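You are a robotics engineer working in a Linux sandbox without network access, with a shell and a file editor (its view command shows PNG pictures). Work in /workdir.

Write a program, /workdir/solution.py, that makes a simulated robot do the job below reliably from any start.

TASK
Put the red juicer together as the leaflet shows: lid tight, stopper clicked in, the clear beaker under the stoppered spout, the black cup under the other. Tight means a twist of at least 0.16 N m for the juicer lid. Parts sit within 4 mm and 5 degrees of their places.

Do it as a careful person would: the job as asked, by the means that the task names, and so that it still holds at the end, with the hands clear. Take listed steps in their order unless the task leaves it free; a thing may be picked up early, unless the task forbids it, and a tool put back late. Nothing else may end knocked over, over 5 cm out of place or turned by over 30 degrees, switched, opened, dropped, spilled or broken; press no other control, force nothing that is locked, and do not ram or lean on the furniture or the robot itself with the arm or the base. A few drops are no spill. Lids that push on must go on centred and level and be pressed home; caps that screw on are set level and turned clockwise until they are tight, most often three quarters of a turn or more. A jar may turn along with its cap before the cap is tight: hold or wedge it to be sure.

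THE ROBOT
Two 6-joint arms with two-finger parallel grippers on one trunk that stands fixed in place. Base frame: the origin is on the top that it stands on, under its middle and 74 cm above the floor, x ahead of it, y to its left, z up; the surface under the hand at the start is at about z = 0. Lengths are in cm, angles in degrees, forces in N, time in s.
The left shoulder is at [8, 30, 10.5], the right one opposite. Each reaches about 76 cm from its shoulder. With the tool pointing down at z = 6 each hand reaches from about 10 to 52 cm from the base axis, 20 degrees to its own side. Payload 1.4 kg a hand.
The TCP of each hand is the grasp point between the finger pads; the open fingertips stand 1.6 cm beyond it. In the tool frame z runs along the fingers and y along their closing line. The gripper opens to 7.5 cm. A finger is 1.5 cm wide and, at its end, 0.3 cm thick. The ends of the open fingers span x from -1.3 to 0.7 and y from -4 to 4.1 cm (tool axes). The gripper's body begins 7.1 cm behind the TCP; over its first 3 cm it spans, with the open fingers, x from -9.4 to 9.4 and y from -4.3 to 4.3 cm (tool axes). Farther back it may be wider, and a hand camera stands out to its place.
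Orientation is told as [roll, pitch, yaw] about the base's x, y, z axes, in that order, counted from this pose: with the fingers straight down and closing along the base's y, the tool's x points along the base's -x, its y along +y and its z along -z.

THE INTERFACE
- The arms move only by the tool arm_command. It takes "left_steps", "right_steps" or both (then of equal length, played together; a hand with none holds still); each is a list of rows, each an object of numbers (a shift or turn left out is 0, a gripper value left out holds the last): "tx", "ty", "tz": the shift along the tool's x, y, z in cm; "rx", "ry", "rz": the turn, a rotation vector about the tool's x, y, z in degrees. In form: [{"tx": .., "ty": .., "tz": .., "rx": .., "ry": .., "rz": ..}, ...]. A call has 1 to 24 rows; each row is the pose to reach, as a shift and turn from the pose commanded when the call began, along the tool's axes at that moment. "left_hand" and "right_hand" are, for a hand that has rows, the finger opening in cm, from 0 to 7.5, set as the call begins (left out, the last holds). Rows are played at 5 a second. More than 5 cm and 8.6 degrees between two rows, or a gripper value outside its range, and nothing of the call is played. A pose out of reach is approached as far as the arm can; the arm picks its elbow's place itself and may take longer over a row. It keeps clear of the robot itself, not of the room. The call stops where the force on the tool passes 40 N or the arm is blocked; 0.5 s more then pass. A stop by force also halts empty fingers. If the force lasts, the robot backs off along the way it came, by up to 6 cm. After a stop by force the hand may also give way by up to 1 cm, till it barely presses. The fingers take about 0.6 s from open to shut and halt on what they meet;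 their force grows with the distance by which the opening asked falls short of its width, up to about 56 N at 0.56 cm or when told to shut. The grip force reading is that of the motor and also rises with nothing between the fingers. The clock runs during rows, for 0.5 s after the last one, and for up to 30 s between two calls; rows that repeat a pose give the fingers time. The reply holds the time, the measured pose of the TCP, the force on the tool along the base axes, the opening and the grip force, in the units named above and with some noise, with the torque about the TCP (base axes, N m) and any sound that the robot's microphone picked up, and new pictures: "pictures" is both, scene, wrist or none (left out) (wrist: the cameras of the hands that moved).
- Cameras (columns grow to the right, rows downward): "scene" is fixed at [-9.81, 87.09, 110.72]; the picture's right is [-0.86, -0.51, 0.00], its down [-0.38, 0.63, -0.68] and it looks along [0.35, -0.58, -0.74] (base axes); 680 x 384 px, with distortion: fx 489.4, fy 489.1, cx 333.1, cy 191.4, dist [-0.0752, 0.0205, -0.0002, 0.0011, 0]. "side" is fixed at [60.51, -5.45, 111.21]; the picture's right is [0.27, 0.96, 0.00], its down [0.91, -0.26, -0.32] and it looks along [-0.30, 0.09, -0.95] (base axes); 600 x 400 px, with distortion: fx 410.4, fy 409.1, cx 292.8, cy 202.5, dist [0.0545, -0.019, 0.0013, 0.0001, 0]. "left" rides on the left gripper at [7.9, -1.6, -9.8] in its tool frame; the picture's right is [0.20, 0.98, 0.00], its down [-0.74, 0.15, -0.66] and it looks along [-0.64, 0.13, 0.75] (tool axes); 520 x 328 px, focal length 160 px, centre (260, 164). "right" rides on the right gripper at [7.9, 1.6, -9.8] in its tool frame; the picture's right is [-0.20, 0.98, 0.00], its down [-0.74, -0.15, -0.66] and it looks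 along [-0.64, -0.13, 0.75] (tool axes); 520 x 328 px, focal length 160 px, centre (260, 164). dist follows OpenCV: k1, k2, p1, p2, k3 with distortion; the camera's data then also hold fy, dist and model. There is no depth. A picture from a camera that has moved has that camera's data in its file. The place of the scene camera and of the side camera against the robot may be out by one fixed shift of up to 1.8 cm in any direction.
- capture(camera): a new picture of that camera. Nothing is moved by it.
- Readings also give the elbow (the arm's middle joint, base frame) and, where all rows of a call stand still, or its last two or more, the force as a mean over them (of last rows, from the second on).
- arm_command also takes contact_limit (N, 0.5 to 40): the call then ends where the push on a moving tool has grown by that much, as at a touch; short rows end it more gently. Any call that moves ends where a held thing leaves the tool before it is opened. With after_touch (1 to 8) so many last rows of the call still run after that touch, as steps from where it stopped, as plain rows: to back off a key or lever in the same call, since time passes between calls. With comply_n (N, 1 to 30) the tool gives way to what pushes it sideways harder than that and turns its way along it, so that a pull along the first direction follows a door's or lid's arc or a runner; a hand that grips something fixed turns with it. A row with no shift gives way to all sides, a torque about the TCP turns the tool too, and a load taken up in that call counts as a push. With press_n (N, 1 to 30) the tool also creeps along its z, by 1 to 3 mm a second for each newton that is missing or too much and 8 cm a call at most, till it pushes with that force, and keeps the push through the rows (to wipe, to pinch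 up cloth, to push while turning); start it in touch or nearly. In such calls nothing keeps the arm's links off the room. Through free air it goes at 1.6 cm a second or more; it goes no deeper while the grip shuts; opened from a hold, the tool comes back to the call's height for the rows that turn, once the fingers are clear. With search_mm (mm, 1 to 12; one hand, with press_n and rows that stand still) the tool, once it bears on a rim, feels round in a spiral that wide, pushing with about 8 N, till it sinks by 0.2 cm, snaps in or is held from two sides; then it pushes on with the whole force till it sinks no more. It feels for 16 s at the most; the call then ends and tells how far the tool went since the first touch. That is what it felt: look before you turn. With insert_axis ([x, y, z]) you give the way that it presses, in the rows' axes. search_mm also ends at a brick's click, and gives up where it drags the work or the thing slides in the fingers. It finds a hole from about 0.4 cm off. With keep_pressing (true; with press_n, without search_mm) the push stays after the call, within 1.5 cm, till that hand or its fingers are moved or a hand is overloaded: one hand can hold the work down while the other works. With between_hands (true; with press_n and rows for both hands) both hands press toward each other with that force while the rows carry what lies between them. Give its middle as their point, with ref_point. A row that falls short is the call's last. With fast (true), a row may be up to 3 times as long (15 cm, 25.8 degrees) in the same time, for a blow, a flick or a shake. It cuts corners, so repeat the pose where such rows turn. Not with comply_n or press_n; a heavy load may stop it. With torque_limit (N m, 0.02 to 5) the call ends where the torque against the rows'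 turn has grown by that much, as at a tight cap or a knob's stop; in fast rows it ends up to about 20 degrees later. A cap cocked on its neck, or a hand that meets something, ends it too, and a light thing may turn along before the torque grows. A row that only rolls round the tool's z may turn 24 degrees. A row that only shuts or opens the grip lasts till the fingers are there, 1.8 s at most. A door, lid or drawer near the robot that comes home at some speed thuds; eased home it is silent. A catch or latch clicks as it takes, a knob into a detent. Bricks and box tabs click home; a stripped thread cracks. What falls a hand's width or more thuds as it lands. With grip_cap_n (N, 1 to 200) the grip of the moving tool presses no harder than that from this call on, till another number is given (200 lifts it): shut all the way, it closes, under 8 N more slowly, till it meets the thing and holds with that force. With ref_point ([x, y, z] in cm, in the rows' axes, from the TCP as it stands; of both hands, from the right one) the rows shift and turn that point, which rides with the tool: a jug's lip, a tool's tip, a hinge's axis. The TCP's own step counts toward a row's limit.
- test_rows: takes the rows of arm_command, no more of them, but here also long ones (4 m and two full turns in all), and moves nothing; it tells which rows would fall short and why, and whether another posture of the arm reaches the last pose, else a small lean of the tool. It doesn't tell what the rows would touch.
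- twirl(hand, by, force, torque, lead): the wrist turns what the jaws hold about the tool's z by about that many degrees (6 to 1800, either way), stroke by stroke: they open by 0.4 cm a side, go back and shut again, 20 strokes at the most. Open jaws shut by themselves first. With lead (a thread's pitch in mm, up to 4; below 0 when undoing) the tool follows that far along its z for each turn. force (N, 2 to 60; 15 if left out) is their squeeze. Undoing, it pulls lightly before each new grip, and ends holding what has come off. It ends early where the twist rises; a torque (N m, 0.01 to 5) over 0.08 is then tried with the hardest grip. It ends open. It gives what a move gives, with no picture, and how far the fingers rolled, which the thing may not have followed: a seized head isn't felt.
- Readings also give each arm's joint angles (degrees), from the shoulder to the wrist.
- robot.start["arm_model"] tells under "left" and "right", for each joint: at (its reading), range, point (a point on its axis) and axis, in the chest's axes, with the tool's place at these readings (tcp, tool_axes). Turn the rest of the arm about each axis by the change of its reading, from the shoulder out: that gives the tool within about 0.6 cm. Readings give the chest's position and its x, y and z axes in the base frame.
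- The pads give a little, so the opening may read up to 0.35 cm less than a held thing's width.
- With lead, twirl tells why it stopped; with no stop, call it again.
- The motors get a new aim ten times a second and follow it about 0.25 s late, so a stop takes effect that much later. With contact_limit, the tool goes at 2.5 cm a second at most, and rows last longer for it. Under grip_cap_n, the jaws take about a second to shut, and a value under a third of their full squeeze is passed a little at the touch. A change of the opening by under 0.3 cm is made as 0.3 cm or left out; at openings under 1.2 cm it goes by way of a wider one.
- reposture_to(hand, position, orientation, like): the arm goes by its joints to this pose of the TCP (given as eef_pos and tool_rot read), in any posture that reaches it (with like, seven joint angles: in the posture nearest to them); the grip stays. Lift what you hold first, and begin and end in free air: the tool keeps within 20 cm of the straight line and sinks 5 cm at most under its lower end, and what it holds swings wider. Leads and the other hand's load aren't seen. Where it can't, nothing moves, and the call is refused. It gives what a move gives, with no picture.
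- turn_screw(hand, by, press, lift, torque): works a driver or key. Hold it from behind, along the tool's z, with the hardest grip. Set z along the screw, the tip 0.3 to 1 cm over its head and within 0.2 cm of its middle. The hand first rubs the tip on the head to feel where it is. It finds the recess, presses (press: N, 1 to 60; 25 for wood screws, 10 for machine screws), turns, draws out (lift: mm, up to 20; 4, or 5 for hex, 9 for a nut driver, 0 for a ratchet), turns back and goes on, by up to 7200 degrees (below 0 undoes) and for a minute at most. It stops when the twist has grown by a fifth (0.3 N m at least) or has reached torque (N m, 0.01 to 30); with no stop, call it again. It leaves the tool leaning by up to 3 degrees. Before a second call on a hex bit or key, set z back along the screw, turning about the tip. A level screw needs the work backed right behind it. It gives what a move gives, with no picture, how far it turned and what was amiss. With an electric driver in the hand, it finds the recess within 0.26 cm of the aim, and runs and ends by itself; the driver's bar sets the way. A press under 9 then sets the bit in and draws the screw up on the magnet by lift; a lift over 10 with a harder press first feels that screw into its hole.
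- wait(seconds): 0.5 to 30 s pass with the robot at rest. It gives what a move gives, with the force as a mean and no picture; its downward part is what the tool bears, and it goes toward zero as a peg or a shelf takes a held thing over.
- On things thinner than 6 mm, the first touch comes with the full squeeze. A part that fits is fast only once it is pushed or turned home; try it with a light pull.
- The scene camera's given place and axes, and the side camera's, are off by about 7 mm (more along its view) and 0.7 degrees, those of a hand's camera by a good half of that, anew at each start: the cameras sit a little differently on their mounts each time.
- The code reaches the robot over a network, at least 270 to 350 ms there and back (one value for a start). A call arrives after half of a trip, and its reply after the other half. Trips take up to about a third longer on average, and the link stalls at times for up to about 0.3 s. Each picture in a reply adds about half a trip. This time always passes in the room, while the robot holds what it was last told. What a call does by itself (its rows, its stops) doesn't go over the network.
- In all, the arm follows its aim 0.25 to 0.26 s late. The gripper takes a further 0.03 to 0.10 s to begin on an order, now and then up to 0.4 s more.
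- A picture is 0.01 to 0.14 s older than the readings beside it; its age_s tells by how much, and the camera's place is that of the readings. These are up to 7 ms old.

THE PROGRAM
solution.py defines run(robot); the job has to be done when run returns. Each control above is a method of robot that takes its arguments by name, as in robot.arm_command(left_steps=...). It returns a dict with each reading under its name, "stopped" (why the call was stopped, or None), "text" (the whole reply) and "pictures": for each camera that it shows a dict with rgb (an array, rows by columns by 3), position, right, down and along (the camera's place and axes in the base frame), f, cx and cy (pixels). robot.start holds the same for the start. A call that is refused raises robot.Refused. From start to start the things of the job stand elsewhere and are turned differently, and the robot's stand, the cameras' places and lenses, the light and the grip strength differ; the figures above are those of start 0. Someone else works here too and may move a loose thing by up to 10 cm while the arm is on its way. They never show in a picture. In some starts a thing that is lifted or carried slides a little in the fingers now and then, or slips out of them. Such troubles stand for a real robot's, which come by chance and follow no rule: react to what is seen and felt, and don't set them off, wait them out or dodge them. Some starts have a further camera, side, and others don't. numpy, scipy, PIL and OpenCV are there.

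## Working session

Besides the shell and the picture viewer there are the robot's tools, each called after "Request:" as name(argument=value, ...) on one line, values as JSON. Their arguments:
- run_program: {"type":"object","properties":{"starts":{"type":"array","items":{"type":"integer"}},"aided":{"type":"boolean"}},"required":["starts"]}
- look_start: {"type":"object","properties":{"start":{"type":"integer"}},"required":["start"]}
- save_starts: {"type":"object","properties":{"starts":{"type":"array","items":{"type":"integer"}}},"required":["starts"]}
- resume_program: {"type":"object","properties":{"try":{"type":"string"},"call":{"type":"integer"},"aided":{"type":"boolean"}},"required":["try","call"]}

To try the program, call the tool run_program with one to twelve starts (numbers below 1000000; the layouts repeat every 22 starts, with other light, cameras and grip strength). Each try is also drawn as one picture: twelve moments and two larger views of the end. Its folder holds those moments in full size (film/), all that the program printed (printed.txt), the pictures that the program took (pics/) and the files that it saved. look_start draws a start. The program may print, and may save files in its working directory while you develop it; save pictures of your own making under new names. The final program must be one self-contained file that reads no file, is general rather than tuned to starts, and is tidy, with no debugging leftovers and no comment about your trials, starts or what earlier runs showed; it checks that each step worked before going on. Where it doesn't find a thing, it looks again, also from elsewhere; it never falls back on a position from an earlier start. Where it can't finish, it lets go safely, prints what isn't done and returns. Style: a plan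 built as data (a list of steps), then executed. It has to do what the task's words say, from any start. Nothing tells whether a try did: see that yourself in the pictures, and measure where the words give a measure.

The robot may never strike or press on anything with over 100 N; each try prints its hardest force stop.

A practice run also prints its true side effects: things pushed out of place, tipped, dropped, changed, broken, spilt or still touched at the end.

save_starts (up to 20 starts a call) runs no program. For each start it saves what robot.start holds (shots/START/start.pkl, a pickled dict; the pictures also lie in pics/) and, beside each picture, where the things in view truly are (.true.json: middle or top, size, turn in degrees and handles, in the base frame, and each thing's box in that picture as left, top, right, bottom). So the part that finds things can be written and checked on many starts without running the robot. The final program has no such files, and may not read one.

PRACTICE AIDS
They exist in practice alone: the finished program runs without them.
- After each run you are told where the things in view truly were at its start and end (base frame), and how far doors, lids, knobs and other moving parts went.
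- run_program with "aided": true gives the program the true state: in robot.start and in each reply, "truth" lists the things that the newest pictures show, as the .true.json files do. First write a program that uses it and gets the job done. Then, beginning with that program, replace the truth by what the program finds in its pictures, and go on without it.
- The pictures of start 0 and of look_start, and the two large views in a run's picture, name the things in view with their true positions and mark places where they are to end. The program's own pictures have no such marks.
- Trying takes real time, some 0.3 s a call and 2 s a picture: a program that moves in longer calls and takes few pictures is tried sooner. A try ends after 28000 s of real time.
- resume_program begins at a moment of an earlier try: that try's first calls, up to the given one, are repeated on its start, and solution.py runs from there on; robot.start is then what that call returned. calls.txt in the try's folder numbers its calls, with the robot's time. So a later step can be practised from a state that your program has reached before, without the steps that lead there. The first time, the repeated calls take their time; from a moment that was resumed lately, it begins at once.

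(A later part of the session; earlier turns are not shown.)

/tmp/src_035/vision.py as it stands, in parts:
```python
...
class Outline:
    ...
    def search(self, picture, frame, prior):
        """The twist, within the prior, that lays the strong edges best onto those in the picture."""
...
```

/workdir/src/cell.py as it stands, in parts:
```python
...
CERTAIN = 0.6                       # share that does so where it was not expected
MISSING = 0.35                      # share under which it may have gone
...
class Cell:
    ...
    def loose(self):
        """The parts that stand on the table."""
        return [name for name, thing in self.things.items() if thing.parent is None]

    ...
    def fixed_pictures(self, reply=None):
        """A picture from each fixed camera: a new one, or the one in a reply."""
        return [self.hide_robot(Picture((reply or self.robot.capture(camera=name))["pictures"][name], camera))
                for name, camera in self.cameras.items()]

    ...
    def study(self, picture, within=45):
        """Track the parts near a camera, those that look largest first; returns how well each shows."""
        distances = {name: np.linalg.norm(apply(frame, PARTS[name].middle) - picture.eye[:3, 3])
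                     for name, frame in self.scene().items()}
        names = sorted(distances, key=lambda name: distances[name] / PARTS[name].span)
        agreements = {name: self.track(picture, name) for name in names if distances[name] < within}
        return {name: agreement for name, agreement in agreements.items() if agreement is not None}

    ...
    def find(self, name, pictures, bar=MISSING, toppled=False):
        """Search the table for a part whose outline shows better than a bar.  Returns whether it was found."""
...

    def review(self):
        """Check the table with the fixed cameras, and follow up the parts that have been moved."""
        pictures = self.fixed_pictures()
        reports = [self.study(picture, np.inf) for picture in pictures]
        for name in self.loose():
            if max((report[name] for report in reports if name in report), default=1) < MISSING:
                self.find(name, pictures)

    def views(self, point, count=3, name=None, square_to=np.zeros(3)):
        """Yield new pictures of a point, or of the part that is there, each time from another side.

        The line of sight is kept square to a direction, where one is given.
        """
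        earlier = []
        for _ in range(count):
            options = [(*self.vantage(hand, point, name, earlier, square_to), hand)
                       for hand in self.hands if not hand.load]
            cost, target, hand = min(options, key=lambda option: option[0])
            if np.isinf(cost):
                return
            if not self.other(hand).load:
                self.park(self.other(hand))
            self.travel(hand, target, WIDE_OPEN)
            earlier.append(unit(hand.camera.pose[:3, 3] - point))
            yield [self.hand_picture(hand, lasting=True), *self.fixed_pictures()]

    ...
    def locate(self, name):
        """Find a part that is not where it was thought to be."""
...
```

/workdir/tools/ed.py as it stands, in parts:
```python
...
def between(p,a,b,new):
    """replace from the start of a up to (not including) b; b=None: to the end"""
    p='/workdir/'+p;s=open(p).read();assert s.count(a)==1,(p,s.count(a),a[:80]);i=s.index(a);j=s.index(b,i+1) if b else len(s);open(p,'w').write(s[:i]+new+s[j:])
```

```bash
cd /workdir; cat src/job.py
```

```text
from dataclasses import replace
from handling import *
# --- cut ---

# ----------------------------------------------------------------------------------------
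# The steps of the job.
# ----------------------------------------------------------------------------------------

SURVEY = np.array([(-70, -12, 95, 72, 52, 100), (42, -9, 83, 73, 92, 99),
                   (78, -32, 109, 74, 132, -100), (-4, -18, 94, 75, 136, -93)], float)
PLAINEST_FIRST = ("base", "hopper", "lid", "pusher", "auger", "wiper", "strainer", "drum", "cup", "beaker", "stopper")
POST = Grip(0, 16.2, 2.5, 5.0, 1.3)
POST_GRIPS = np.concatenate([standing(y=8.19) @ POST.poses(np.arange(0, 360, 90), tilt) for tilt in range(30, 81, 10)])
# Prices, turns and shifts of the base.  A move has to save more strain than its price.
BASE_MOVES = [(6 + abs(turn) / 15 + length / 2, turn, euler("z", heading) @ (length, 0, 0))
              for turn in range(-180, 181, 15)
              for length, heading in [(0, 0), *product((5, 10), (135, 180, 225))] if turn or length]
EASY = 11                           # the least strain that the work at the spouts takes
RING = Grip(4.42, 4.75, 0.35, 1.4, 0.35)        # on the wiper frame, deep in the drum
RING_GRIPS = np.concatenate([RING.poses(HEADINGS, tilt) for tilt in range(15, 41, 5)])
COLLAR = replace(PARTS["lid"].grip, force=28)
TIGHT = 0.5                         # N m on the wrist, of which the joints' friction makes up to 0.2
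THREAD = 250                        # degrees through which the lid runs freely, at the least
# With one finger on the stopper and the other under the spout, in the drum's frame.
PINCHES = np.concatenate([standing(SOCKET[0], 0, 2.55, HEADINGS)
                          @ pose(axes=euler("y", dip - 90) @ TOOL_DOWN @ euler("z", roll))
                          @ pose((-0.1, 0, dip / 60 - 0.6)) for roll in (-90, 90) for dip in (0, 11, 22)])
TOLERANCES = (0.16, 0.16, 0.18, 0.2, 0.24, 0.3)        # for a vessel's place, from one try to the next
CLICKED = (4.3, 5.5)                # how wide spout and stopper are between the fingers


def survey(cell):
    """Find all parts and the clutter, and learn how the cameras and the arms are off."""
    pictures = [] if cell.things else cell.fixed_pictures(cell.robot.start)
    for hand in cell.hands:
        hand.swing([hand.joints, np.maximum(hand.joints - (0, 30, 0, 0, 0, 0), hand.tool.chain.limits[:, 0] + 8),
                    mirrored(PARKED, hand.side)])
    pictures += cell.fixed_pictures()
    for hand in cell.hands:
        for posture in SURVEY:
            hand.swing([hand.joints, mirrored(posture, hand.side)], opening=WIDE_OPEN)
            pictures.append(cell.hand_picture(hand, lasting=True))
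        hand.swing([hand.joints, mirrored(PARKED, hand.side)])
    elsewhere = (fresh for y in (35, 0, 60, -35) for x in (18, 42) for fresh in cell.views(np.array([x, y, 8.0]), 1))
    for fresh in in_turn([[], []], elsewhere):
        pictures += fresh[:2]
        for picture in fresh:
            cell.study(picture, np.inf)
        for bar in (0.75, 0.62, MISSING):
            missing = [name for name in PLAINEST_FIRST
                       if name not in cell.things and not cell.find(name, pictures, bar)]
        if cell.things:
            cell.map_clutter(pictures)
        if not missing:
            return
    raise Failure(f"not found: {', '.join(missing)}")


# -- moving things that stay where they stand ---------------------------------------------

def course(start, turn, shift=np.zeros(3)):
    """Poses that lead a standing thing through a turn about its axis and a shift."""
    shares = np.linspace(0, 1, int(max(abs(turn) / 10, np.linalg.norm(shift) / 2)) + 2)
    return shifted(start @ standing(yaw=shares * turn), np.outer(shares, shift))


def best_stroke(cell, name, grips, opening, frames, margins=(0.15, 0.5)):
    """A hand and a grip that lead a part along a course, and through how many of its poses."""
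    tools, rest, options = shifted((frames @ grips[:, None])[:, :, None], np.outer((0, 1), HOVER)), cell.scene(name), []
    for hand in cell.hands:
        worst = cell.space(hand, {**rest, name: frames[0]}, parked=True).strain(tools[:, 0], opening, margins[0])
        space = cell.space(hand, rest, parked=True)
        for step in range(1, len(frames)):
            if (live := np.isfinite(worst)).any():
                worst[live] = np.maximum(worst[live], space.strain(tools[live, step], opening, margins[1]))
                options.append((worst.min() - step, hand, grips[worst.argmin()], step + 1))
    return cheapest(options, f"no grip moves the {name}")


def assembled(base):
    """The poses of all parts in the finished juicer."""
    scene = {"base": base}
    for name, seat in SEATS.items():
        scene[name] = seat.pose(scene)
    return scene


def corridor(name, scene):
    """Points that a part passes through on the way into its seat."""
    ends = shifted(SEATS[name].pose(scene), np.outer((0, 1), SEATS[name].way_out(scene)))
    return apply(ends, PARTS[name].skin).reshape(-1, 3)


def pinches(cell, scene):
    """For each hand, the strain and the pose of its best pinch on the stopper."""
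    tools = scene["drum"] @ PINCHES[:, None] @ pose(np.outer((0, -2, -4), UP))
    strains = {hand: cell.space(hand, scene, parked=True).strain(tools, WIDE_OPEN) + 12 * PINCHES[:, 2, 2] ** 2
               for hand in cell.hands}
    return [(strain.min(), hand, PINCHES[strain.argmin()]) for hand, strain in strains.items()]


def finishing_strain(cell, base, bound=np.inf):
    """How hard the work at the spouts would be with the base in this pose; infinite above the bound."""
    whole, names = assembled(base), ["base", *SEATS]
    total = 20 * sum(cell.clutter.query(corridor(name, whole), distance_upper_bound=1.5)[0].min() < 1.5
                     for name in ("beaker", "cup", "drum"))
    if total < bound:
        total += min(option[0] for option in pinches(cell, {name: whole[name] for name in names[:-2]}))
    for name in ("stopper", "beaker", "cup", "drum"):
        if total >= bound:
            return np.inf
        total += best_grip(name, placing_strains(cell, name, {k: whole[k] for k in names[:names.index(name)]}))[0]
    return total + 2 * max(total - 16, 0)


def swept_by_base(frames):
    return apply(frames, PARTS["base"].skin).reshape(-1, 3)


def post_stroke(cell, frames):
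    return best_stroke(cell, "base", POST_GRIPS, POST.opening, frames)


def can_move_base(cell, frames):
    """Whether the hands could lead the base along a course, once the loose parts are out of the way."""
    before, during = (cell.clutter.query(swept_by_base(part))[0].min() for part in (frames[:1], frames))
    with suppress(Failure):
        while during > min(before - 0.3, 1) and len(frames) > 1:
            frames = frames[post_stroke(cell.less(SEATS), frames)[2] - 1:]
    return len(frames) == 1


def best_course(cell):
    """The course to where the base should stand for the arms to work at both spouts; None to leave it."""
    base = cell.pose_of("base")
    least, best = finishing_strain(cell, base), None
    for price, turn, shift in sorted(BASE_MOVES, key=lambda move: move[0]):
        if price + EASY > least:
            break
        frames = course(base, turn, shift)
        price += 4 * len(in_the_way(cell, swept_by_base(frames)))
        cost = price + finishing_strain(cell, frames[-1], least - price)
        if cost < least and can_move_base(cell, frames):
            least, best = cost, frames
    if np.isinf(least):
        raise Failure("the spouts are out of reach however the base is moved")
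    return best


def move_base(cell):
    """Turn and draw the base by its post, where the arms could not work at both spouts as it stands."""
    for _ in range(8):
        if (frames := best_course(cell)) is None:
            return
        for name in in_the_way(cell, swept_by_base(frames)):
            put_aside(cell, name, np.vstack([swept_by_base(frames), apply(frames[-1], disc(16))]))
        hand, grip, count = with_room(cell, partial(post_stroke, frames=frames), frames[:1, :3, 3])
        reach(cell, hand, "base", grip, POST.opening)
        squeeze(hand, POST, "base's post")
        try:
            hand.haul(*cell.pose_of("base") @ inverse(frames[0]) @ frames[1:count] @ grip, within=spreads(0.8, 4))
            hand.relax()
        finally:
            cell.put("base", None, hand.pose @ inverse(grip), spreads(0.7, 5))
        back_off(cell, hand, POST.opening)
        inspect(cell, hand, "base", [(None, cell.pose_of("base"), spreads(0.7, 5))])
    raise Failure("the base does not get to where it is needed")


# -- putting the juicer together ----------------------------------------------------------

def carry_toward_seat(cell, name):
    """Clear the way, and carry a part to its seat or to a stop where it can be gripped anew."""
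    cell.review()
    for other in in_the_way(cell, corridor(name, cell.scene(name))):
        if other != name:
            put_aside(cell, other, keep_free(cell))
    ends = np.array([cell.pose_of(name), SEATS[name].pose(cell.scene())])[:, :3, 3]
    transfer(cell, name, *with_room(cell, partial(choose_transfer, name=name), ends))


def fit(cell, name):
    """Put a part into its seat."""
    for _ in range(4):
        if not is_seated(cell, name):
            carry_toward_seat(cell, name)
    if not is_seated(cell, name):
        raise Failure(f"the {name} does not sit right")


def wiper_skew(cell):
    """By how many degrees the wiper frame is seen to be turned from its place."""
    wiper = cell.things["wiper"]
    wiper.loosen(spreads(0.1, (0, 0, 4)))
    for fresh in cell.views(apply(wiper.pose, PARTS["wiper"].middle), 1, "wiper"):
        cell.study(fresh[0])
    return wrapped(yaw_of(seat_offset(cell, "wiper")), PARTS["wiper"].period)


def straighten_wiper(cell):
    """The wiper frame can turn as it falls into its seat; turn it back by its upper ring."""
    for _ in range(3):
        fit(cell, "wiper")
        if abs(skew := wiper_skew(cell)) < 3:
            return
        turns = course(np.eye(4), -0.85 * skew)
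        try:
            hand, grip, _ = best_stroke(cell, "wiper", RING_GRIPS, RING.opening, cell.pose_of("wiper") @ turns, (0, 0))
        except Failure:
            break
        reach(cell, hand, "wiper", grip, RING.opening)
        squeeze(hand, RING, "wiper frame")
        frames = cell.pose_of("wiper") @ turns
        hand.glide(*frames[1:] @ grip)
        hand.settle(frames[-1] @ grip)
        cell.put("wiper", "drum", frames[-1], SNUG)
        back_off(cell, hand, RING.opening)
    if abs(skew := wiper_skew(cell)) > 4:
        print(f"The wiper frame stays turned by {abs(skew):.0f} degrees.")


def stand(cell, name):
    """Stand a vessel under its spout, and nudge it until it is measured to be in its place."""
    for _ in range(4):
        if not is_over_seat(cell, name):
            carry_toward_seat(cell, name)
    aim = np.zeros(3)
    for attempt, tolerance in enumerate(TOLERANCES):
        if not is_over_seat(cell, name):
            break
        cell.measure(name)
        miss = seat_offset(cell, name)[:3, 3]
        if np.linalg.norm(miss) < tolerance:
            return
        aim = np.clip(aim - 0.3 * miss * (attempt > 0), -0.4, 0.4)
        nudge(cell, name, aim)
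    raise Failure(f"the {name} does not stand right")


def arc(frame, grip, start, end):
    """Tool poses that turn a frame about its axis from one angle to another."""
    return frame @ standing(yaw=np.linspace(start, end, int(abs(end - start) / 5) + 2)[1:]) @ grip


def wind_up(hand):
    """Turn on clockwise in small steps; returns the greatest twist that is met."""
    start, centre, twists = hand.aim, pose(hand.tool.reading[:3, 3]), [0]
    while max(twists) < TIGHT and len(twists) < 8:
        hand.command([centre @ standing(yaw=-3 * len(twists)) @ inverse(centre) @ start] * 2, hand.aim)
        twists.append(hand.twist)
    return max(twists)


def tighten_lid(cell):
    """Screw the lid down in strokes, and wind it up against its seat; it has to stand firm repeatedly."""
    cell.put("lid", "drum", SEATS["lid"].pose(cell.scene()), SNUG)
    grips_on_collar = np.concatenate([COLLAR.poses(HEADINGS, tilt) for tilt in range(45, 81, 5)])
    frames = course(cell.pose_of("lid"), -90)
    hand, grip, count = best_stroke(cell, "lid", grips_on_collar, WIDE_OPEN, frames)
    stroke = yaw_of(inverse(frames[0]) @ frames[count - 1])
    reach(cell, hand, "lid", grip, WIDE_OPEN)
    lid, collar, firm = standing(*cell.pose_of("lid")[:3, 3], yaw_of(cell.pose_of("lid"))), COLLAR, 0
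    for _ in range(16):
        squeeze(hand, collar, "lid")
        start, limit = hand.pose, 0.3 if cell.screwed - stroke > THREAD else 0.7
        met = firm or hand.follow(arc(lid, grip, 0, stroke + 12), torque_limit=limit) or hand.twist > limit
        twist = wind_up(hand) if met else 0
        angle = np.degrees(twist_between(start, hand.pose)[5])
        cell.screwed -= angle
        hand.set_fingers(WIDE_OPEN)
        firm = firm + 1 if twist >= TIGHT - 0.05 and cell.screwed > THREAD - 30 else 0
        if firm >= (2 if angle > -10 else 3):
            back_off(cell, hand, WIDE_OPEN)
            cell.things["base"].loosen(spreads(0.2, 3))
            cell.put("lid", "drum", shifted(SEATS["lid"].pose(cell.scene()), -0.2 * UP), SNUG)
            cell.look(hand)
            return
        collar = replace(collar, force=collar.force + 5 * (not firm and cell.screwed > THREAD + 60))
        hand.follow(arc(lid, grip, angle, 0))
        hand.settle(lid @ grip)
    raise Failure("the lid does not get tight")


def best_pinch(cell):
    return cheapest(pinches(cell, cell.scene()), "no hand can pinch the stopper")


def click_stopper(cell):
    """Press the stopper home between the fingers, which spares the drum a push that would tip it."""
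    fit(cell, "stopper")
    hand, grip = with_room(cell, best_pinch, cell.pose_of("stopper")[None, :3, 3])
    reach(cell, hand, "drum", grip, WIDE_OPEN)
    hand.sounds = ""
    for force in (15, 45, 200):
        if "snap" not in hand.sounds:
            hand.set_fingers(0, force)
    clicked = CLICKED[0] < hand.opening < CLICKED[1]
    back_off(cell, hand, WIDE_OPEN)
    cell.look(hand)
    if not clicked:
        seat = SEATS["stopper"].pose(cell.scene())
        inspect(cell, hand, "stopper", [("drum", seat, SNUG), ("drum", shifted(seat, UP), ASTRAY)])
        raise Failure("the stopper did not click in")


def finish(cell):
    """Take the hands away, and see that everything still sits."""
    for _ in range(2):
        for hand in cell.hands:
            cell.park(hand)
        cell.review()
        astray = [name for name in ("beaker", "cup") if not is_seated(cell, name)]
        if not astray:
            return
        for name in astray:
            stand(cell, name)
    raise Failure("the beaker and the cup do not stay in their places")


# ----------------------------------------------------------------------------------------
# The plan, in the leaflet's order.
# ----------------------------------------------------------------------------------------

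ATTEMPTS = 6
PLAN = [
    ("find the parts", survey),
    ("stand the base so that both spouts can be reached", move_base),
    ("set the drum on the base", fit, "drum"),
    ("put the wiper frame in", fit, "wiper"),
    ("turn it as the leaflet shows", straighten_wiper),
    ("put the strainer in", fit, "strainer"),
    ("put the auger in", fit, "auger"),
    ("set the lid on", fit, "lid"),
    ("screw the lid tight", tighten_lid),
    ("set the hopper on", fit, "hopper"),
    ("put the pusher in", fit, "pusher"),
    ("click the stopper in", click_stopper),
    ("stand the beaker under the stoppered spout", stand, "beaker"),
    ("stand the cup under the other spout", stand, "cup"),
    ("clear the hands and check", finish),
]


def succeeds(aim, action, *arguments):
    """Whether an action works; if not, its failure is reported."""
    try:
        action(*arguments)
    except Failure as failure:
        print(f"Could not {aim}: {failure}.")
        return False
    return True


def carry_out(cell, aim, action, *arguments):
    """Try a step until it works; after each failure the hands are freed."""
    for _ in range(ATTEMPTS):
        if succeeds(aim, action, cell, *arguments):
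            return True
        any(succeeds("let go", let_go, cell) for _ in range(2))
    return False


def run(robot):
    cell = Cell(robot)
    for done, step in enumerate(PLAN):
        if not carry_out(cell, *step):
            for hand in cell.hands:
                succeeds("clear the hands", cell.park, hand)
            print("Not done:", "; ".join(aim for aim, *_ in PLAN[done:]) + ".")
            return
    print("The juicer is put together.")
```

```bash
cd /workdir; cat src/parts.py; cat src/finding.py
```

```text
from dataclasses import dataclass
from functools import cached_property
from scipy.spatial import cKDTree
from geometry import *
# --- cut ---

# ----------------------------------------------------------------------------------------
# The juicer's parts.  Each has its origin on its axis, at its foot.  On the base and the
# drum the post and its fork lie along +y, the juice spout along -x, the pulp spout along +x.
# ----------------------------------------------------------------------------------------


@dataclass(frozen=True)
class Paint:
    """Red, green and blue as shares of the table's brightness, and how widely they vary."""
    colour: tuple
    shading: float          # in the logarithm of the brightness
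    tinge: float            # in each colour's share of the brightness
    opacity: float = 1.0


BLACK, BROWN = Paint((0.25, 0.25, 0.25), 0.7, 0.1), Paint((0.31, 0.26, 0.23), 0.6, 0.1)
RED, ORANGE = Paint((0.55, 0.19, 0.19), 0.45, 0.42), Paint((0.62, 0.44, 0.24), 0.4, 0.22)
GREEN, STEEL = Paint((0.45, 0.7, 0.31), 0.45, 0.15), Paint((0.62, 0.64, 0.66), 0.6, 0.06)
MESH, TABLE = Paint((0.5, 0.46, 0.43), 0.35, 0.12), Paint((0.9, 0.9, 0.9), 0.25, 0.06)
SMOKE, HAZE = (Paint((0.69, 0.66, 0.635), 0.17, 0.028, opacity) for opacity in (0.14, 0.45))
FROST = Paint((0.8, 0.82, 0.81), 0.12, 0.022, 0.45)


@dataclass
class Grip:
    """A pinch across a knob (radius 0) or across the wall of a rim."""
    radius: float
    height: float
    width: float
    opening: float
    depth: float            # from the fingertips back to the pinched point
    force: float = 200.0
    flare: float = 0.0      # degrees by which the wall leans outward

    @property
    def point(self):
        """The pinched point, in the tool's axes."""
        return np.array([0.2, 0, FINGERTIP - self.depth])

    def poses(self, headings, tilt):
        """Tool poses in the part's frame; a rim is pinched on either side of the heading."""
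        axes = euler("y", -tilt) @ TOOL_DOWN
        sides = (-self.radius, self.radius) if self.radius else (0.0,)
        pinches = [pose((0, side, self.height), euler("x", -np.sign(side) * self.flare) @ axes) for side in sides]
        return np.concatenate([standing(yaw=headings) @ pinch @ pose(-self.point) for pinch in pinches])


# How a part rests on the table: on one of its ends, or, given as a number, lying toward that heading.
UPRIGHT, UPSIDE_DOWN = ON_END = "upright", "upside down"


class Part:
    """A shape to recognise and keep clear of; its look repeats every `period` degrees (0: round).

    It is carried by its grip, and by its waist where it has fallen over and the grip is out of reach.
    """

    def __init__(self, solids, grip=None, waist=None, period=0):
        self.solids, self.grip, self.waist, self.period = solids, grip, waist, period
        points = thinned(np.vstack([solid.surface(0.15) for solid in solids]), 0.2)
        self.tree = cKDTree(points, leafsize=48, compact_nodes=False, balanced_tree=False)
        self.skin = thinned(points, 1.4)
        self.height, self.radius = points[:, 2].max(), np.hypot(*points[:, :2].T).max()
        self.middle = UP * self.height / 2
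        self.span = np.linalg.norm(points - self.middle, axis=1).max()

    @cached_property
    def lying(self):
        """Its pose when it lies on its side, with its middle over the origin and its top toward +x."""
        points = self.tree.data
        section = np.c_[np.hypot(*points[:, :2].T), points[:, 2]]
        faces = ConvexHull(np.vstack([section, section * (-1, 1)])).equations
        across, along, offset = max(faces[faces[:, 0] > 0.6], key=lambda face: face @ (0, points[:, 2].mean(), 1))
        return pose((-across * self.height / 2, 0, -offset), euler("y", np.degrees(np.arctan2(across, -along))))

    def resting(self, attitude):
        """Its pose at rest over the table's origin."""
        if attitude in ON_END:
            return np.eye(4) if attitude == UPRIGHT else pose(self.height * UP, TOOL_DOWN)
        return standing(yaw=attitude) @ self.lying

    def at_rest(self, frame):
        """The pose of rest on the table that is nearest to a given pose."""
        if is_toppled(frame):
            attitude = UPSIDE_DOWN if tilt_of(frame) > 150 else np.degrees(np.arctan2(frame[1, 2], frame[0, 2]))
            return standing(*apply(frame, self.middle)[:2]) @ self.resting(attitude)
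        return standing(*frame[:2, 3], 0, yaw_of(frame))


def ring(paint, inner, outer, bottom, top):
    return Lathe(paint, (inner, bottom), (outer, bottom), (outer, top), (inner, top), (inner, bottom))


def slab(paint, yaw, thickness, *section):
    """A plate that stands along a radius, from (radius, height) pairs."""
    corners = [(radius, side * thickness / 2, height) for radius, height in section for side in (-1, 1)]
    return Hull(paint, corners @ euler("z", yaw).T)


FINGERTIP = 1.6
SOCKET = (-9.22, 0.0, 3.54)
PARTS = {
    "base": Part([
        rounded_prism(RED, 2.53, (5.95, 0), (6.15, 3), (6.15, 7), (5.89, 11.17)),
        rounded_prism(BLACK, 2.53, (5.89, 11.17), (5.85, 12.26), (5.65, 12.46), (2, 12.73)),
        Hull(BLACK, [(side * x, y, z) for side in (-1, 1) for x, y, z in
                     [(x, y, z) for x, y in ((1.19, 7.11), (1.42, 7.34), (1.42, 9.04), (1.19, 9.27))
                      for z in (0, 17.5)] + [(1.02, 7.51, 17.96), (1.02, 8.87, 17.96)]]),
        box(BLACK, (-1.12, 1.12), (5.5, 7.3), (0, 11.9)),
        box(BLACK, (-1.1, 1.1), (-6.39, -6), (2.54, 6.5)),
        Lathe(STEEL, (1.28, 12.86), (0.5, 12.96)),
        Lathe(STEEL, (0.5, 13), (0.5, 14.8), (0, 15.3), rough=1)], period=360),
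    "drum": Part([
        ring(BLACK, 6.39, 6.54, 0, 0.74),
        Lathe(SMOKE, (6.39, 0.7), (6.39, 7.45)),
        Lathe(SMOKE, (6.15, 0.3), (6.15, 7.45), rough=1),
        Lathe(BLACK, (0, 6.2), (1.08, 6.2), (1.08, 10.78), (0, 10.78),
              frame=pose((0, 0, 1.16), euler("y", -90))),
        Lathe(BLACK, (1.04, 2), (1.04, SOCKET[2]), (0, SOCKET[2]), frame=standing(SOCKET[0])),
        box(BLACK, (6.2, 10.36), (-1.61, 1.61), (0.19, 2.17)),
        box(BLACK, (1.59, 2.0), (6.1, 8.58), (0.31, 4.4)),
        box(BLACK, (-2.0, -1.59), (6.1, 8.58), (0.31, 4.4))],
        Grip(6.28, 6.5, 0.25, 2.4, 1.4), period=360),
    "wiper": Part([
        ring(BLACK, 5.53, 5.96, 0, 0.42), ring(BLACK, 3.07, 3.7, 0, 0.5), ring(BLACK, 4.24, 4.59, 3.8, 4.95),
        *(box(BLACK, (3.1, 5.6), (-0.3, 0.3), (0, 0.42), yaw) for yaw in range(45, 360, 90)),
        *(slab(BLACK, yaw, 0.57, (3.51, 0.5), (3.84, 0.5), (4.29, 3.9), (4.62, 3.9)) for yaw in range(45, 360, 90)),
        *(slab(GREEN, yaw, 0.3, (4.17, 0.4), (5.94, 0.4), (5.94, 3.5), (4.5, 4.2)) for yaw in (45, 225))],
        Grip(4.42, 4.55, 0.35, 2.0, 0.7), period=180),
    "strainer": Part([
        Lathe(ORANGE, (3.75, 4.54), (4.06, 4.54), (4.1, 6.28), (3.85, 6.28), (3.75, 4.54)),
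        Lathe(ORANGE, (2.67, 0), (2.95, 0), (3.05, 0.77), (2.82, 0.77), (2.67, 0)),
        Lathe(MESH, (2.75, 0.7), (3.85, 4.55), rough=1)],
        Grip(3.96, 5.85, 0.25, 2.0, 0.7), Grip(0, 0.6, 6.0, 7.5, 0.9, 20)),
    "auger": Part([
        Lathe(BROWN, (0, 0), (2.34, 0), (2.36, 0.45)),
        Lathe(BROWN, (2.36, 0.45), (3.13, 5.06), (1.09, 6), rough=0.2),
        Lathe(BROWN, (1.09, 6), (1.06, 7.28), (0, 7.28))],
        Grip(0, 6.85, 2.15, 4.5, 0.8, 25), Grip(0, 2.5, 5.4, 7.5, 1.0, 35)),
    "lid": Part([
        ring(BLACK, 6.8, 6.93, 0, 1.21),
        Lathe(HAZE, (6.7, 0), (6.7, 1.25), (2.49, 2), rough=1),
        Lathe(HAZE, (2.49, 2), (2.49, 7.41)),
        Lathe(SMOKE, (2.25, 2), (2.25, 7.41), rough=1),
        Lathe(SMOKE, (2.49, 5.05), (2.85, 5.05), (2.85, 5.4), (2.49, 5.4), rough=1)],
        Grip(0, 5.4, 5.7, 7.5, 1.3)),
    "hopper": Part([
        Lathe(RED, (2.7, 0), (2.87, 0), (2.87, 2.05), (5.38, 3.93), (5.5, 5.1), (5.3, 5.1), (5.2, 4.0),
              (2.6, 2.1), (2.7, 0))],
        Grip(5.37, 4.75, 0.2, 1.8, 0.7), Grip(0, 0.8, 5.75, 7.5, 0.7, 20)),
    "pusher": Part([
        Lathe(BLACK, (0, 0), (1.9, 0), (2.09, 5.01), (2.43, 5.01), (2.43, 5.48), (1.32, 5.48), (1.26, 8.84),
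              (0, 8.84))],
        Grip(0, 7.6, 2.55, 5.0, 1.3), Grip(0, 3.3, 4.05, 6.5, 1.0)),
    "stopper": Part([
        Lathe(GREEN, (0, 0), (0.65, 0), (0.65, 1.19), (1.15, 1.19), (1.15, 2.42), (0, 2.42))],
        Grip(0, 1.95, 2.3, 4.5, 0.7), Grip(0, 1.8, 2.3, 4.5, 0.5)),
    "beaker": Part([
        Lathe(FROST, (0, 0), (2.95, 0), (3.49, 10.47))],
        Grip(3.36, 9.7, 0.2, 2.0, 1.2, 30, flare=2.8), Grip(0, 3.0, 6.2, 7.5, 1.1, 20)),
    "cup": Part([
        Lathe(BLACK, (0, 0), (2.95, 0), (3.49, 10.47), (3.3, 10.47))],
        Grip(3.36, 9.7, 0.2, 2.0, 1.2, 30, flare=2.8), Grip(0, 3.0, 6.2, 7.5, 1.1, 20)),
}
from scipy import ndimage
from vision import *
# --- cut ---

# ----------------------------------------------------------------------------------------
# Searching the whole table for a part.
# ----------------------------------------------------------------------------------------

PITCH = 0.6
PLAUSIBLE = 0.2                     # likeness from which a place is worth a closer look
GRID = np.stack(np.meshgrid(np.arange(0, 66, PITCH), np.arange(-88, 88, PITCH), 0, indexing="ij"), axis=-1)[:, :, 0]
WITHIN_REACH = np.hypot(GRID[..., 0] - 8, np.abs(GRID[..., 1]) - 30) < 63


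def resemblance(colours, paints):
    """How well colours match paints, from 0 to 1."""
    expected, shading, tinge = (np.float32([getattr(paint, field) for paint in paints])
                                for field in ("colour", "shading", "tinge"))
    seen, known = (np.maximum(values @ np.float32([1, 1, 1]) / 3, 0.08)[..., None] for values in (colours, expected))
    hues = (colours - seen) / seen - (expected - known) / known
    return np.exp(-0.5 * ((np.log(seen / known)[..., 0] / shading) ** 2 + np.square(hues).sum(-1) / (2 * tinge ** 2)))


@dataclass
class Template:
    """How a part's round pieces look from its +x side, in an order that lets the first few points stand for all."""
    edges: np.ndarray
    tangents: np.ndarray
    faint: np.ndarray
    patches: np.ndarray
    paints: list

    def match(self, picture, frames, scales, count):
        """For each pose: how much it looks like the part, and which share of the part can be seen."""
        edges, patches = self.edges[:count], self.patches[:count // 2]
        pixels = picture.project(np.vstack([edges, edges + 0.05 * self.tangents[:count], patches]), frames)[0]
        pixels, ahead, spots = np.split(pixels, [len(edges), 2 * len(edges)], axis=1)
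        misses = picture.off_edge(pixels, (ahead - pixels)[..., ::-1] * np.float32([-1, 1]), self.faint[:count])
        hues = resemblance(picture.image[picture.indices(spots)], self.paints[:count // 2])
        shown, bare = picture.covers(pixels), picture.covers(spots)
        outline = (np.exp(-misses / (0.8 + 0.3 * scales[:, None])) * shown).sum(1) / (shown.sum(1) + count / 24)
        return outline * np.sqrt((hues * bare).sum(1) / (bare.sum(1) + count / 48)), shown.mean(1)


def scattered(points, count):
    """Indices of points, each as far as can be from those before it."""
    chosen, room = [0], np.inf
    while len(chosen) < min(count, len(points)):
        room = np.minimum(room, np.linalg.norm(points - points[chosen[-1]], axis=1))
        chosen.append(room.argmax())
    return np.array(chosen)


@cache
def template(name, elevation, attitude):
    axes, rest = euler("y", -elevation) @ np.array([(0, 0, -1), (1, 0, 0), (0, -1, 0)]), PARTS[name].resting(attitude)
    blank = dict(rgb=np.full((200, 200, 3), 200), f=350, cx=100, cy=100)
    camera = Frame(Belief(), None, pose(apply(rest, PARTS[name].middle) - 55 * axes[:, 2], axes), np.zeros(6))
    picture, scene = Picture(blank, camera), {name: rest}
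    outline = Outline.of_part(picture, scene, name, 1.5, round_only=True)
    rims = picture.project(outline.points, rest)[0]
    faint = outline.contrasts[:, 2] < 0.2
    edges = np.flatnonzero(~faint | (faint.mean() > 0.9))
    edges = edges[scattered(rims[edges], 48)]
    patches, paints = zip(*((point, solid.paint) for solid in PARTS[name].solids if solid.round
                            for point in thinned(solid.surface(0.3), 0.4)))
    pixels = picture.project(patches, rest)[0]
    colours = shade(scene, picture.eye[:3, 3], picture.rays(pixels))
    own = np.array([np.abs(colour - paint.colour).max() < 0.05 if paint.opacity == 1 else colour.min() > 0.62
                    for colour, paint in zip(colours, paints)])
    depth = cKDTree(rims).query(pixels)[0] * own
    inside = np.flatnonzero(depth > min(4, np.percentile(depth[own], 70)))
    inside = inside[scattered(pixels[inside], 24)]
    return Template(apply(rest, outline.points[edges]), outline.tangents[edges] @ rest[:3, :3].T, faint[edges],
                    apply(rest, patches)[inside], [paints[index] for index in inside])


def evidence(picture, name, attitude):
    """For each place on the grid, how much it looks like the part at rest, and how well it can be seen."""
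    likeness, weights = np.zeros((2, *WITHIN_REACH.shape))
    middles = GRID + apply(PARTS[name].resting(attitude), PARTS[name].middle)
    toward, (pixels, depths) = picture.eye[:3, 3] - middles, picture.project(middles)
    scales = picture.focal / np.linalg.norm(toward, axis=-1)
    elevations = 10 * np.round(np.degrees(np.arcsin(unit(toward)[..., 2])) / 10)
    yaws, turns = np.degrees(np.arctan2(toward[..., 1], toward[..., 0])), np.zeros_like(scales)
    if attitude not in ON_END:
        turns = np.round((attitude - yaws) / 30) % 12 * 30
        yaws = attitude - turns
    in_view = (depths > 8) & (pixels > 0).all(-1) & (pixels < picture.size).all(-1)
    open_places = WITHIN_REACH & in_view & (elevations > 10)
    for count in (10, 48):
        for elevation, turn in set(zip(elevations[open_places], turns[open_places])):
            group = open_places & (elevations == elevation) & (turns == turn)
            likeness[group], weights[group] = template(name, elevation, attitude if attitude in ON_END else turn).match(
                picture, standing(*GRID[group].T, yaws[group]), scales[group], count)
        open_places &= likeness > max(0.08, np.percentile(likeness, 96))
        likeness[~open_places] = 0
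    return likeness, weights ** 2 * np.minimum(scales / 4, 1.3)


def yaw_merits(picture, name, place, yaws):
    """For each yaw, how well the pieces that stick out of a part's round body show where they should."""
    solids = PARTS[name].solids
    points, paints = zip(*((point, solid.paint) for solid in solids if not solid.round
                           for point in thinned(solid.surface(0.5), 1.2)))
    pixels = picture.project(points, standing(*place, yaws))[0]
    rays = picture.rays(pixels.reshape(-1, 2))
    clear = np.all([np.isinf(solid.hits(picture.eye[:3, 3] - place, rays)).all(1)
                    for solid in solids if solid.round and solid.paint.opacity == 1], axis=0)
    matches = resemblance(picture.image[picture.indices(pixels)], paints) - 0.3
    return (matches * (picture.covers(pixels) & clear.reshape(matches.shape))).mean(1)


def candidates(pictures, name, last_seen, attitude=UPRIGHT):
    """Yield the merits and poses of a part's likely places, best first."""
    likeness, weights = np.swapaxes([evidence(picture, name, attitude) for picture in pictures], 0, 1)
    votes, reaches = likeness * weights, [int(1.8 * picture.slack() / PITCH + 0.5) for picture in pictures]
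    pooled = [sum(ndimage.maximum_filter(layer, 2 * reach + 1) for layer, reach in zip(layers, reaches))
              for layers in (votes, weights)]
    merits, yaws = pooled[0] / (pooled[1] + 0.5), np.arange(0, PARTS[name].period or 1, 5)
    if last_seen is not None:
        yaws = yaws + yaw_of(last_seen) * (attitude == UPRIGHT)
        merits *= np.interp(np.linalg.norm(GRID - last_seen[:3, 3] * (1, 1, 0), axis=-1), (12, 35), (1, 0.5))
    while merits.max() > 0:
        peak = GRID.reshape(-1, 3)[merits.argmax()]
        steps = np.abs(GRID - peak).max(-1) / PITCH
        nearby = np.array([np.where(steps < reach + 0.5, layer, 0).ravel() for layer, reach in zip(votes, reaches)])
        places, shares = GRID.reshape(-1, 3)[nearby.argmax(1)], nearby.max(1)
        turns = sum(share * yaw_merits(picture, name, place, yaws)
                    for picture, place, share in zip(pictures, places, shares) if share > 0 and len(yaws) > 1)
        place = places[np.argmax(shares / (np.array(reaches) + 2))]
        yield merits.max(), standing(*place, yaws[np.argmax(turns)]) @ PARTS[name].resting(attitude)
        merits[steps * PITCH < 4] = 0


def likeliest(options, count):
    """Of merits and poses, the poses of the best few that are worth a closer look."""
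    return [frame for merit, frame in sorted(options, key=lambda option: -option[0])[:count] if merit > PLAUSIBLE]


def clutter_points(pictures, scene):
    """Points of whatever else stands on the table: pictures show them as filled, and none as empty."""
    points = np.stack(np.meshgrid(np.arange(4, 74, 1.5), np.arange(-90, 90, 1.5), np.arange(1, 28, 2.0)), axis=-1)
    filled, empty = np.zeros((2, *points.shape[:-1]))
    for picture in (picture.without(scene) for picture in pictures):
        slope = np.hypot(*picture.gradient())
        plain = cv2.medianBlur(np.uint8((slope < 0.025) & (resemblance(picture.image, [TABLE]) > 0.1)), 3)
        (pixels, depths), seen = picture.project(points), picture.shows(points)
        room = cv2.distanceTransform(plain, cv2.DIST_L2, 3)[picture.indices(pixels)] * depths / picture.focal
        empty += seen & (room > 0.2 + picture.slack())
        filled += seen & (room < 0.3)
    heights = (points[..., 2] * ((np.cumsum(empty, axis=-1) == 0) & (filled > 1))).max(-1)
    footprints = cKDTree(np.vstack([apply(frame, PARTS[name].skin)[:, :2] for name, frame in scene.items()]))
    apart = footprints.query(points[..., 0, :2])[0]
    solid = (apart > 2) & (heights > 0) & (filled[..., :2].sum(-1) > 2)
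    cores = solid & (apart > 4) & (ndimage.convolve(np.int_(solid), np.ones((3, 3), int)) > 2)
    solid &= ndimage.binary_dilation(cores, np.ones((3, 3)))
    heights = (apart > 2) * ndimage.grey_closing(solid * heights, 7)
    return points[points[..., 2] <= heights[..., None]]
```

```bash
cd /workdir; cat > /tmp/e1.py <<'EOF'
from ed import *
between('src/cell.py', '    def review(self):', '    def views(self, point', '''    def search(self, name, pictures, bar=CERTAIN):
        """Find a part as it stands or, if it is round, as it may have fallen."""
        return self.find(name, pictures, 0.7) or self.find(name, pictures, bar, toppled=not PARTS[name].period)

    def review(self):
        """Check the table with the fixed cameras, and follow up the parts that have been moved."""
        pictures = self.fixed_pictures()
        reports = [self.study(picture, np.inf) for picture in pictures]
        missing = [name for name in self.loose()
                   if max((report[name] for report in reports if name in report), default=1) < MISSING]
        for name in [name for name in missing if not self.search(name, pictures)]:
            if not any(hand.load for hand in self.hands):
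                with suppress(Failure):
                    self.locate(name)

''')
EOF
cat tools/ed.py; cat src/belief.py | sed -n 1,172p
```

```text
def sub(p,a,b):
    p='/workdir/'+p;s=open(p).read();assert s.count(a)==1,(p,s.count(a),a[:80]);open(p,'w').write(s.replace(a,b))
def between(p,a,b,new):
    """replace from the start of a up to (not including) b; b=None: to the end"""
    p='/workdir/'+p;s=open(p).read();assert s.count(a)==1,(p,s.count(a),a[:80]);i=s.index(a);j=s.index(b,i+1) if b else len(s);open(p,'w').write(s[:i]+new+s[j:])
import copy
from scipy.linalg import block_diag
from planning import *
# --- cut ---

# ----------------------------------------------------------------------------------------
# What is known of every pose, as one Kalman filter.  The arms' readings are off by some
# degrees, so their errors are estimated along with the cameras' mounts and the parts' places.
# ----------------------------------------------------------------------------------------

STANDING = (1, 1, 0.01, 0.01, 0.01, 1)      # scales the doubt about a thing that stands on the table
TOPPLED = (1, 1, 0.15, 0.5, 0.5, 1.3)       # about one that lies on its side
PINCHED = (1, 0.6, 1, 0.7, 1, 0.7)          # and about one between the fingers, in the tool's axes


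class Belief:
    """The joint covariance of small corrections to all its members."""

    def __init__(self):
        self.members, self.covariance = [], np.zeros((0, 0))

    def enrol(self, member, deviations):
        member.slots = np.arange(len(deviations)) + len(self.covariance)
        self.members.append(member)
        self.covariance = block_diag(self.covariance, np.diag(deviations ** 2))

    def loosen(self, slots, deviations, kept=1.0, basis=np.eye(6)):
        """Keep only a share of what is known about some corrections, and add fresh doubt."""
        self.covariance[slots] *= kept
        self.covariance[:, slots] *= kept
        self.covariance[np.ix_(slots, slots)] += basis * np.square(deviations) @ basis.T

    def tried(self, guess, bar=np.inf):
        """Call a function that scores a guess.  Unless the score is over a bar, all that it has changed is undone."""
        members, covariance = list(self.members), self.covariance.copy()
        states = [dict(vars(member)) for member in members]
        score = guess()
        if score <= bar:
            self.members, self.covariance = members, covariance
            for member, state in zip(members, states):
                vars(member).update(state)
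        return score

    def doubt(self, jacobian):
        return jacobian @ self.covariance @ jacobian.T

    def update(self, jacobian, prior, twist, posterior=None):
        """Take in that a twist with the prior covariance came out as given, with the posterior."""
        gain = self.covariance @ jacobian.T @ np.linalg.inv(prior)
        for member in self.members:
            member.correct(gain[member.slots] @ twist)
        if posterior is not None:
            self.covariance -= gain @ (prior - posterior) @ gain.T
            self.covariance = (self.covariance + self.covariance.T) / 2


class Frame:
    """An uncertain pose that rides on a parent: a tool, another frame, or None for the room."""

    def __init__(self, belief, parent, local, deviations):
        self.belief, self.parent, self.local = belief, parent, local
        belief.enrol(self, deviations)

    @property
    def pose(self):
        return self.parent.pose @ self.local if self.parent else self.local

    def jacobian(self):
        """How the corrections move this frame, as twists about the room's origin."""
        result = self.parent.jacobian() if self.parent else np.zeros((6, len(self.belief.covariance)))
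        result[:, self.slots] = adjoint(self.pose)
        return result

    def correct(self, change):
        self.local = twisted(self.local, change)

    def reset(self, parent, local, deviations):
        self.parent, self.local = parent, local
        self.belief.loosen(self.slots, deviations, kept=0)

    def loosen(self, deviations):
        """Allow for a small move: a held thing swings about the fingers, one on the table stays on it."""
        if isinstance(self.parent, Tool):
            self.belief.loosen(self.slots, deviations * PINCHED, basis=adjoint(inverse(self.local)))
        elif self.parent:
            self.belief.loosen(self.slots, deviations)
        else:
            scales = TOPPLED if is_toppled(self.local) else STANDING
            self.belief.loosen(self.slots, deviations * scales, basis=adjoint(pose(axes=self.local[:3, :3].T)))

    def rides_on(self, frames):
        return self in frames or (isinstance(self.parent, Frame) and self.parent.rides_on(frames))

    def ride_on(self, parent):
        """Change the parent, keeping the pose and all that is known about it."""
        rows, covariance = relative_jacobian(self, parent), self.belief.covariance
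        self.parent, self.local = parent, inverse(parent.pose) @ self.pose if parent else self.pose
        covariance[self.slots] = rows @ covariance
        covariance[:, self.slots] = covariance @ rows.T

    def frozen(self):
        """A frame that stays where this one is now, and shares its doubt."""
        twin = Frame(self.belief, self, np.eye(4), np.zeros(6))
        twin.ride_on(None)
        return twin

    def doubt(self, observer=None):
        """The covariance of this frame's twist against an observer, or against the room."""
        return self.belief.doubt(relative_jacobian(self, observer))


class Tool:
    """Where a tool truly is, given where its motors say that it is."""
    OFFSETS, STAND, PLAY = slice(0, 6), slice(6, 12), slice(12, 18)
    SAG = np.radians([0, 0, 0, 0.6, 0.9, 0.64])       # for each N m of load
    PLAY_SPREAD = spreads(0.1, 0.25)                    # what the model misses; it fades with travel

    def __init__(self, belief, chain, reading):
        self.belief, self.chain, self.reading = belief, chain, reading
        self.errors = np.r_[np.zeros(6), 0, 0, -0.5, 0, np.radians(-0.9), 0, np.zeros(6)]
        belief.enrol(self, np.r_[np.radians([0.4, 0.5, 0.5, 3, 1.5, 2]), spreads((1.2, 0.8, 0.8), (0.3, 0.5, 0.01)),
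                                 self.PLAY_SPREAD])

    @property
    def pose(self):
        return self.truly(self.reading)

    def posture(self, reading):
        """The true joint angles, and the pose of the arm's stand against its nominal place."""
        joints, foot = self.chain.solve(reading), pose(self.chain.foot)
        stand = twisted(foot, self.errors[self.STAND]) @ inverse(foot)
        return joints + np.degrees(self.errors[self.OFFSETS] + self.SAG * self.chain.wrist_loads(joints)), stand

    def truly(self, reading):
        joints, stand = self.posture(reading)
        return twisted(stand @ self.chain.forward(joints)[0], self.errors[self.PLAY])

    def reading_for(self, target):
        """The reading at which the tool truly has the target pose."""
        reading = self.chain.forward(self.true_chain().solve(target) - np.degrees(self.errors[self.OFFSETS]))[0]
        for _ in range(3):
            reading = reading @ inverse(self.truly(reading)) @ target
        return reading

    def true_chain(self):
        """The arm's chain with its foot and joint limits where they truly are."""
        chain = copy.copy(self.chain)
        chain.foot = chain.foot + self.errors[self.STAND][:3]
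        chain.limits = chain.limits + np.degrees(self.errors[self.OFFSETS])[:, None]
        return chain

    def jacobian(self):
        joints, stand = self.posture(self.reading)
        points, axes = self.chain.axes(joints)
        result = np.zeros((6, len(self.belief.covariance)))
        result[:, self.slots] = np.hstack([adjoint(stand) @ np.vstack([np.cross(points, axes).T, axes.T]),
                                           adjoint(stand @ pose(self.chain.foot)), adjoint(self.pose)])
        return result

    def correct(self, change):
        self.errors = self.errors + change

    def moved_to(self, reading):
        kept = np.exp(-np.linalg.norm(twist_between(self.reading, reading) / spreads(25, 60)))
        self.errors[self.PLAY] *= kept
        self.belief.loosen(self.slots[self.PLAY], self.PLAY_SPREAD * np.sqrt(1 - kept ** 2), kept)
        self.reading = reading


def relative_jacobian(frame, observer):
    """How the corrections move a frame against an observer, as twists in its own axes."""
    return adjoint(inverse(frame.pose)) @ (frame.jacobian() - (observer.jacobian() if observer else 0))
```

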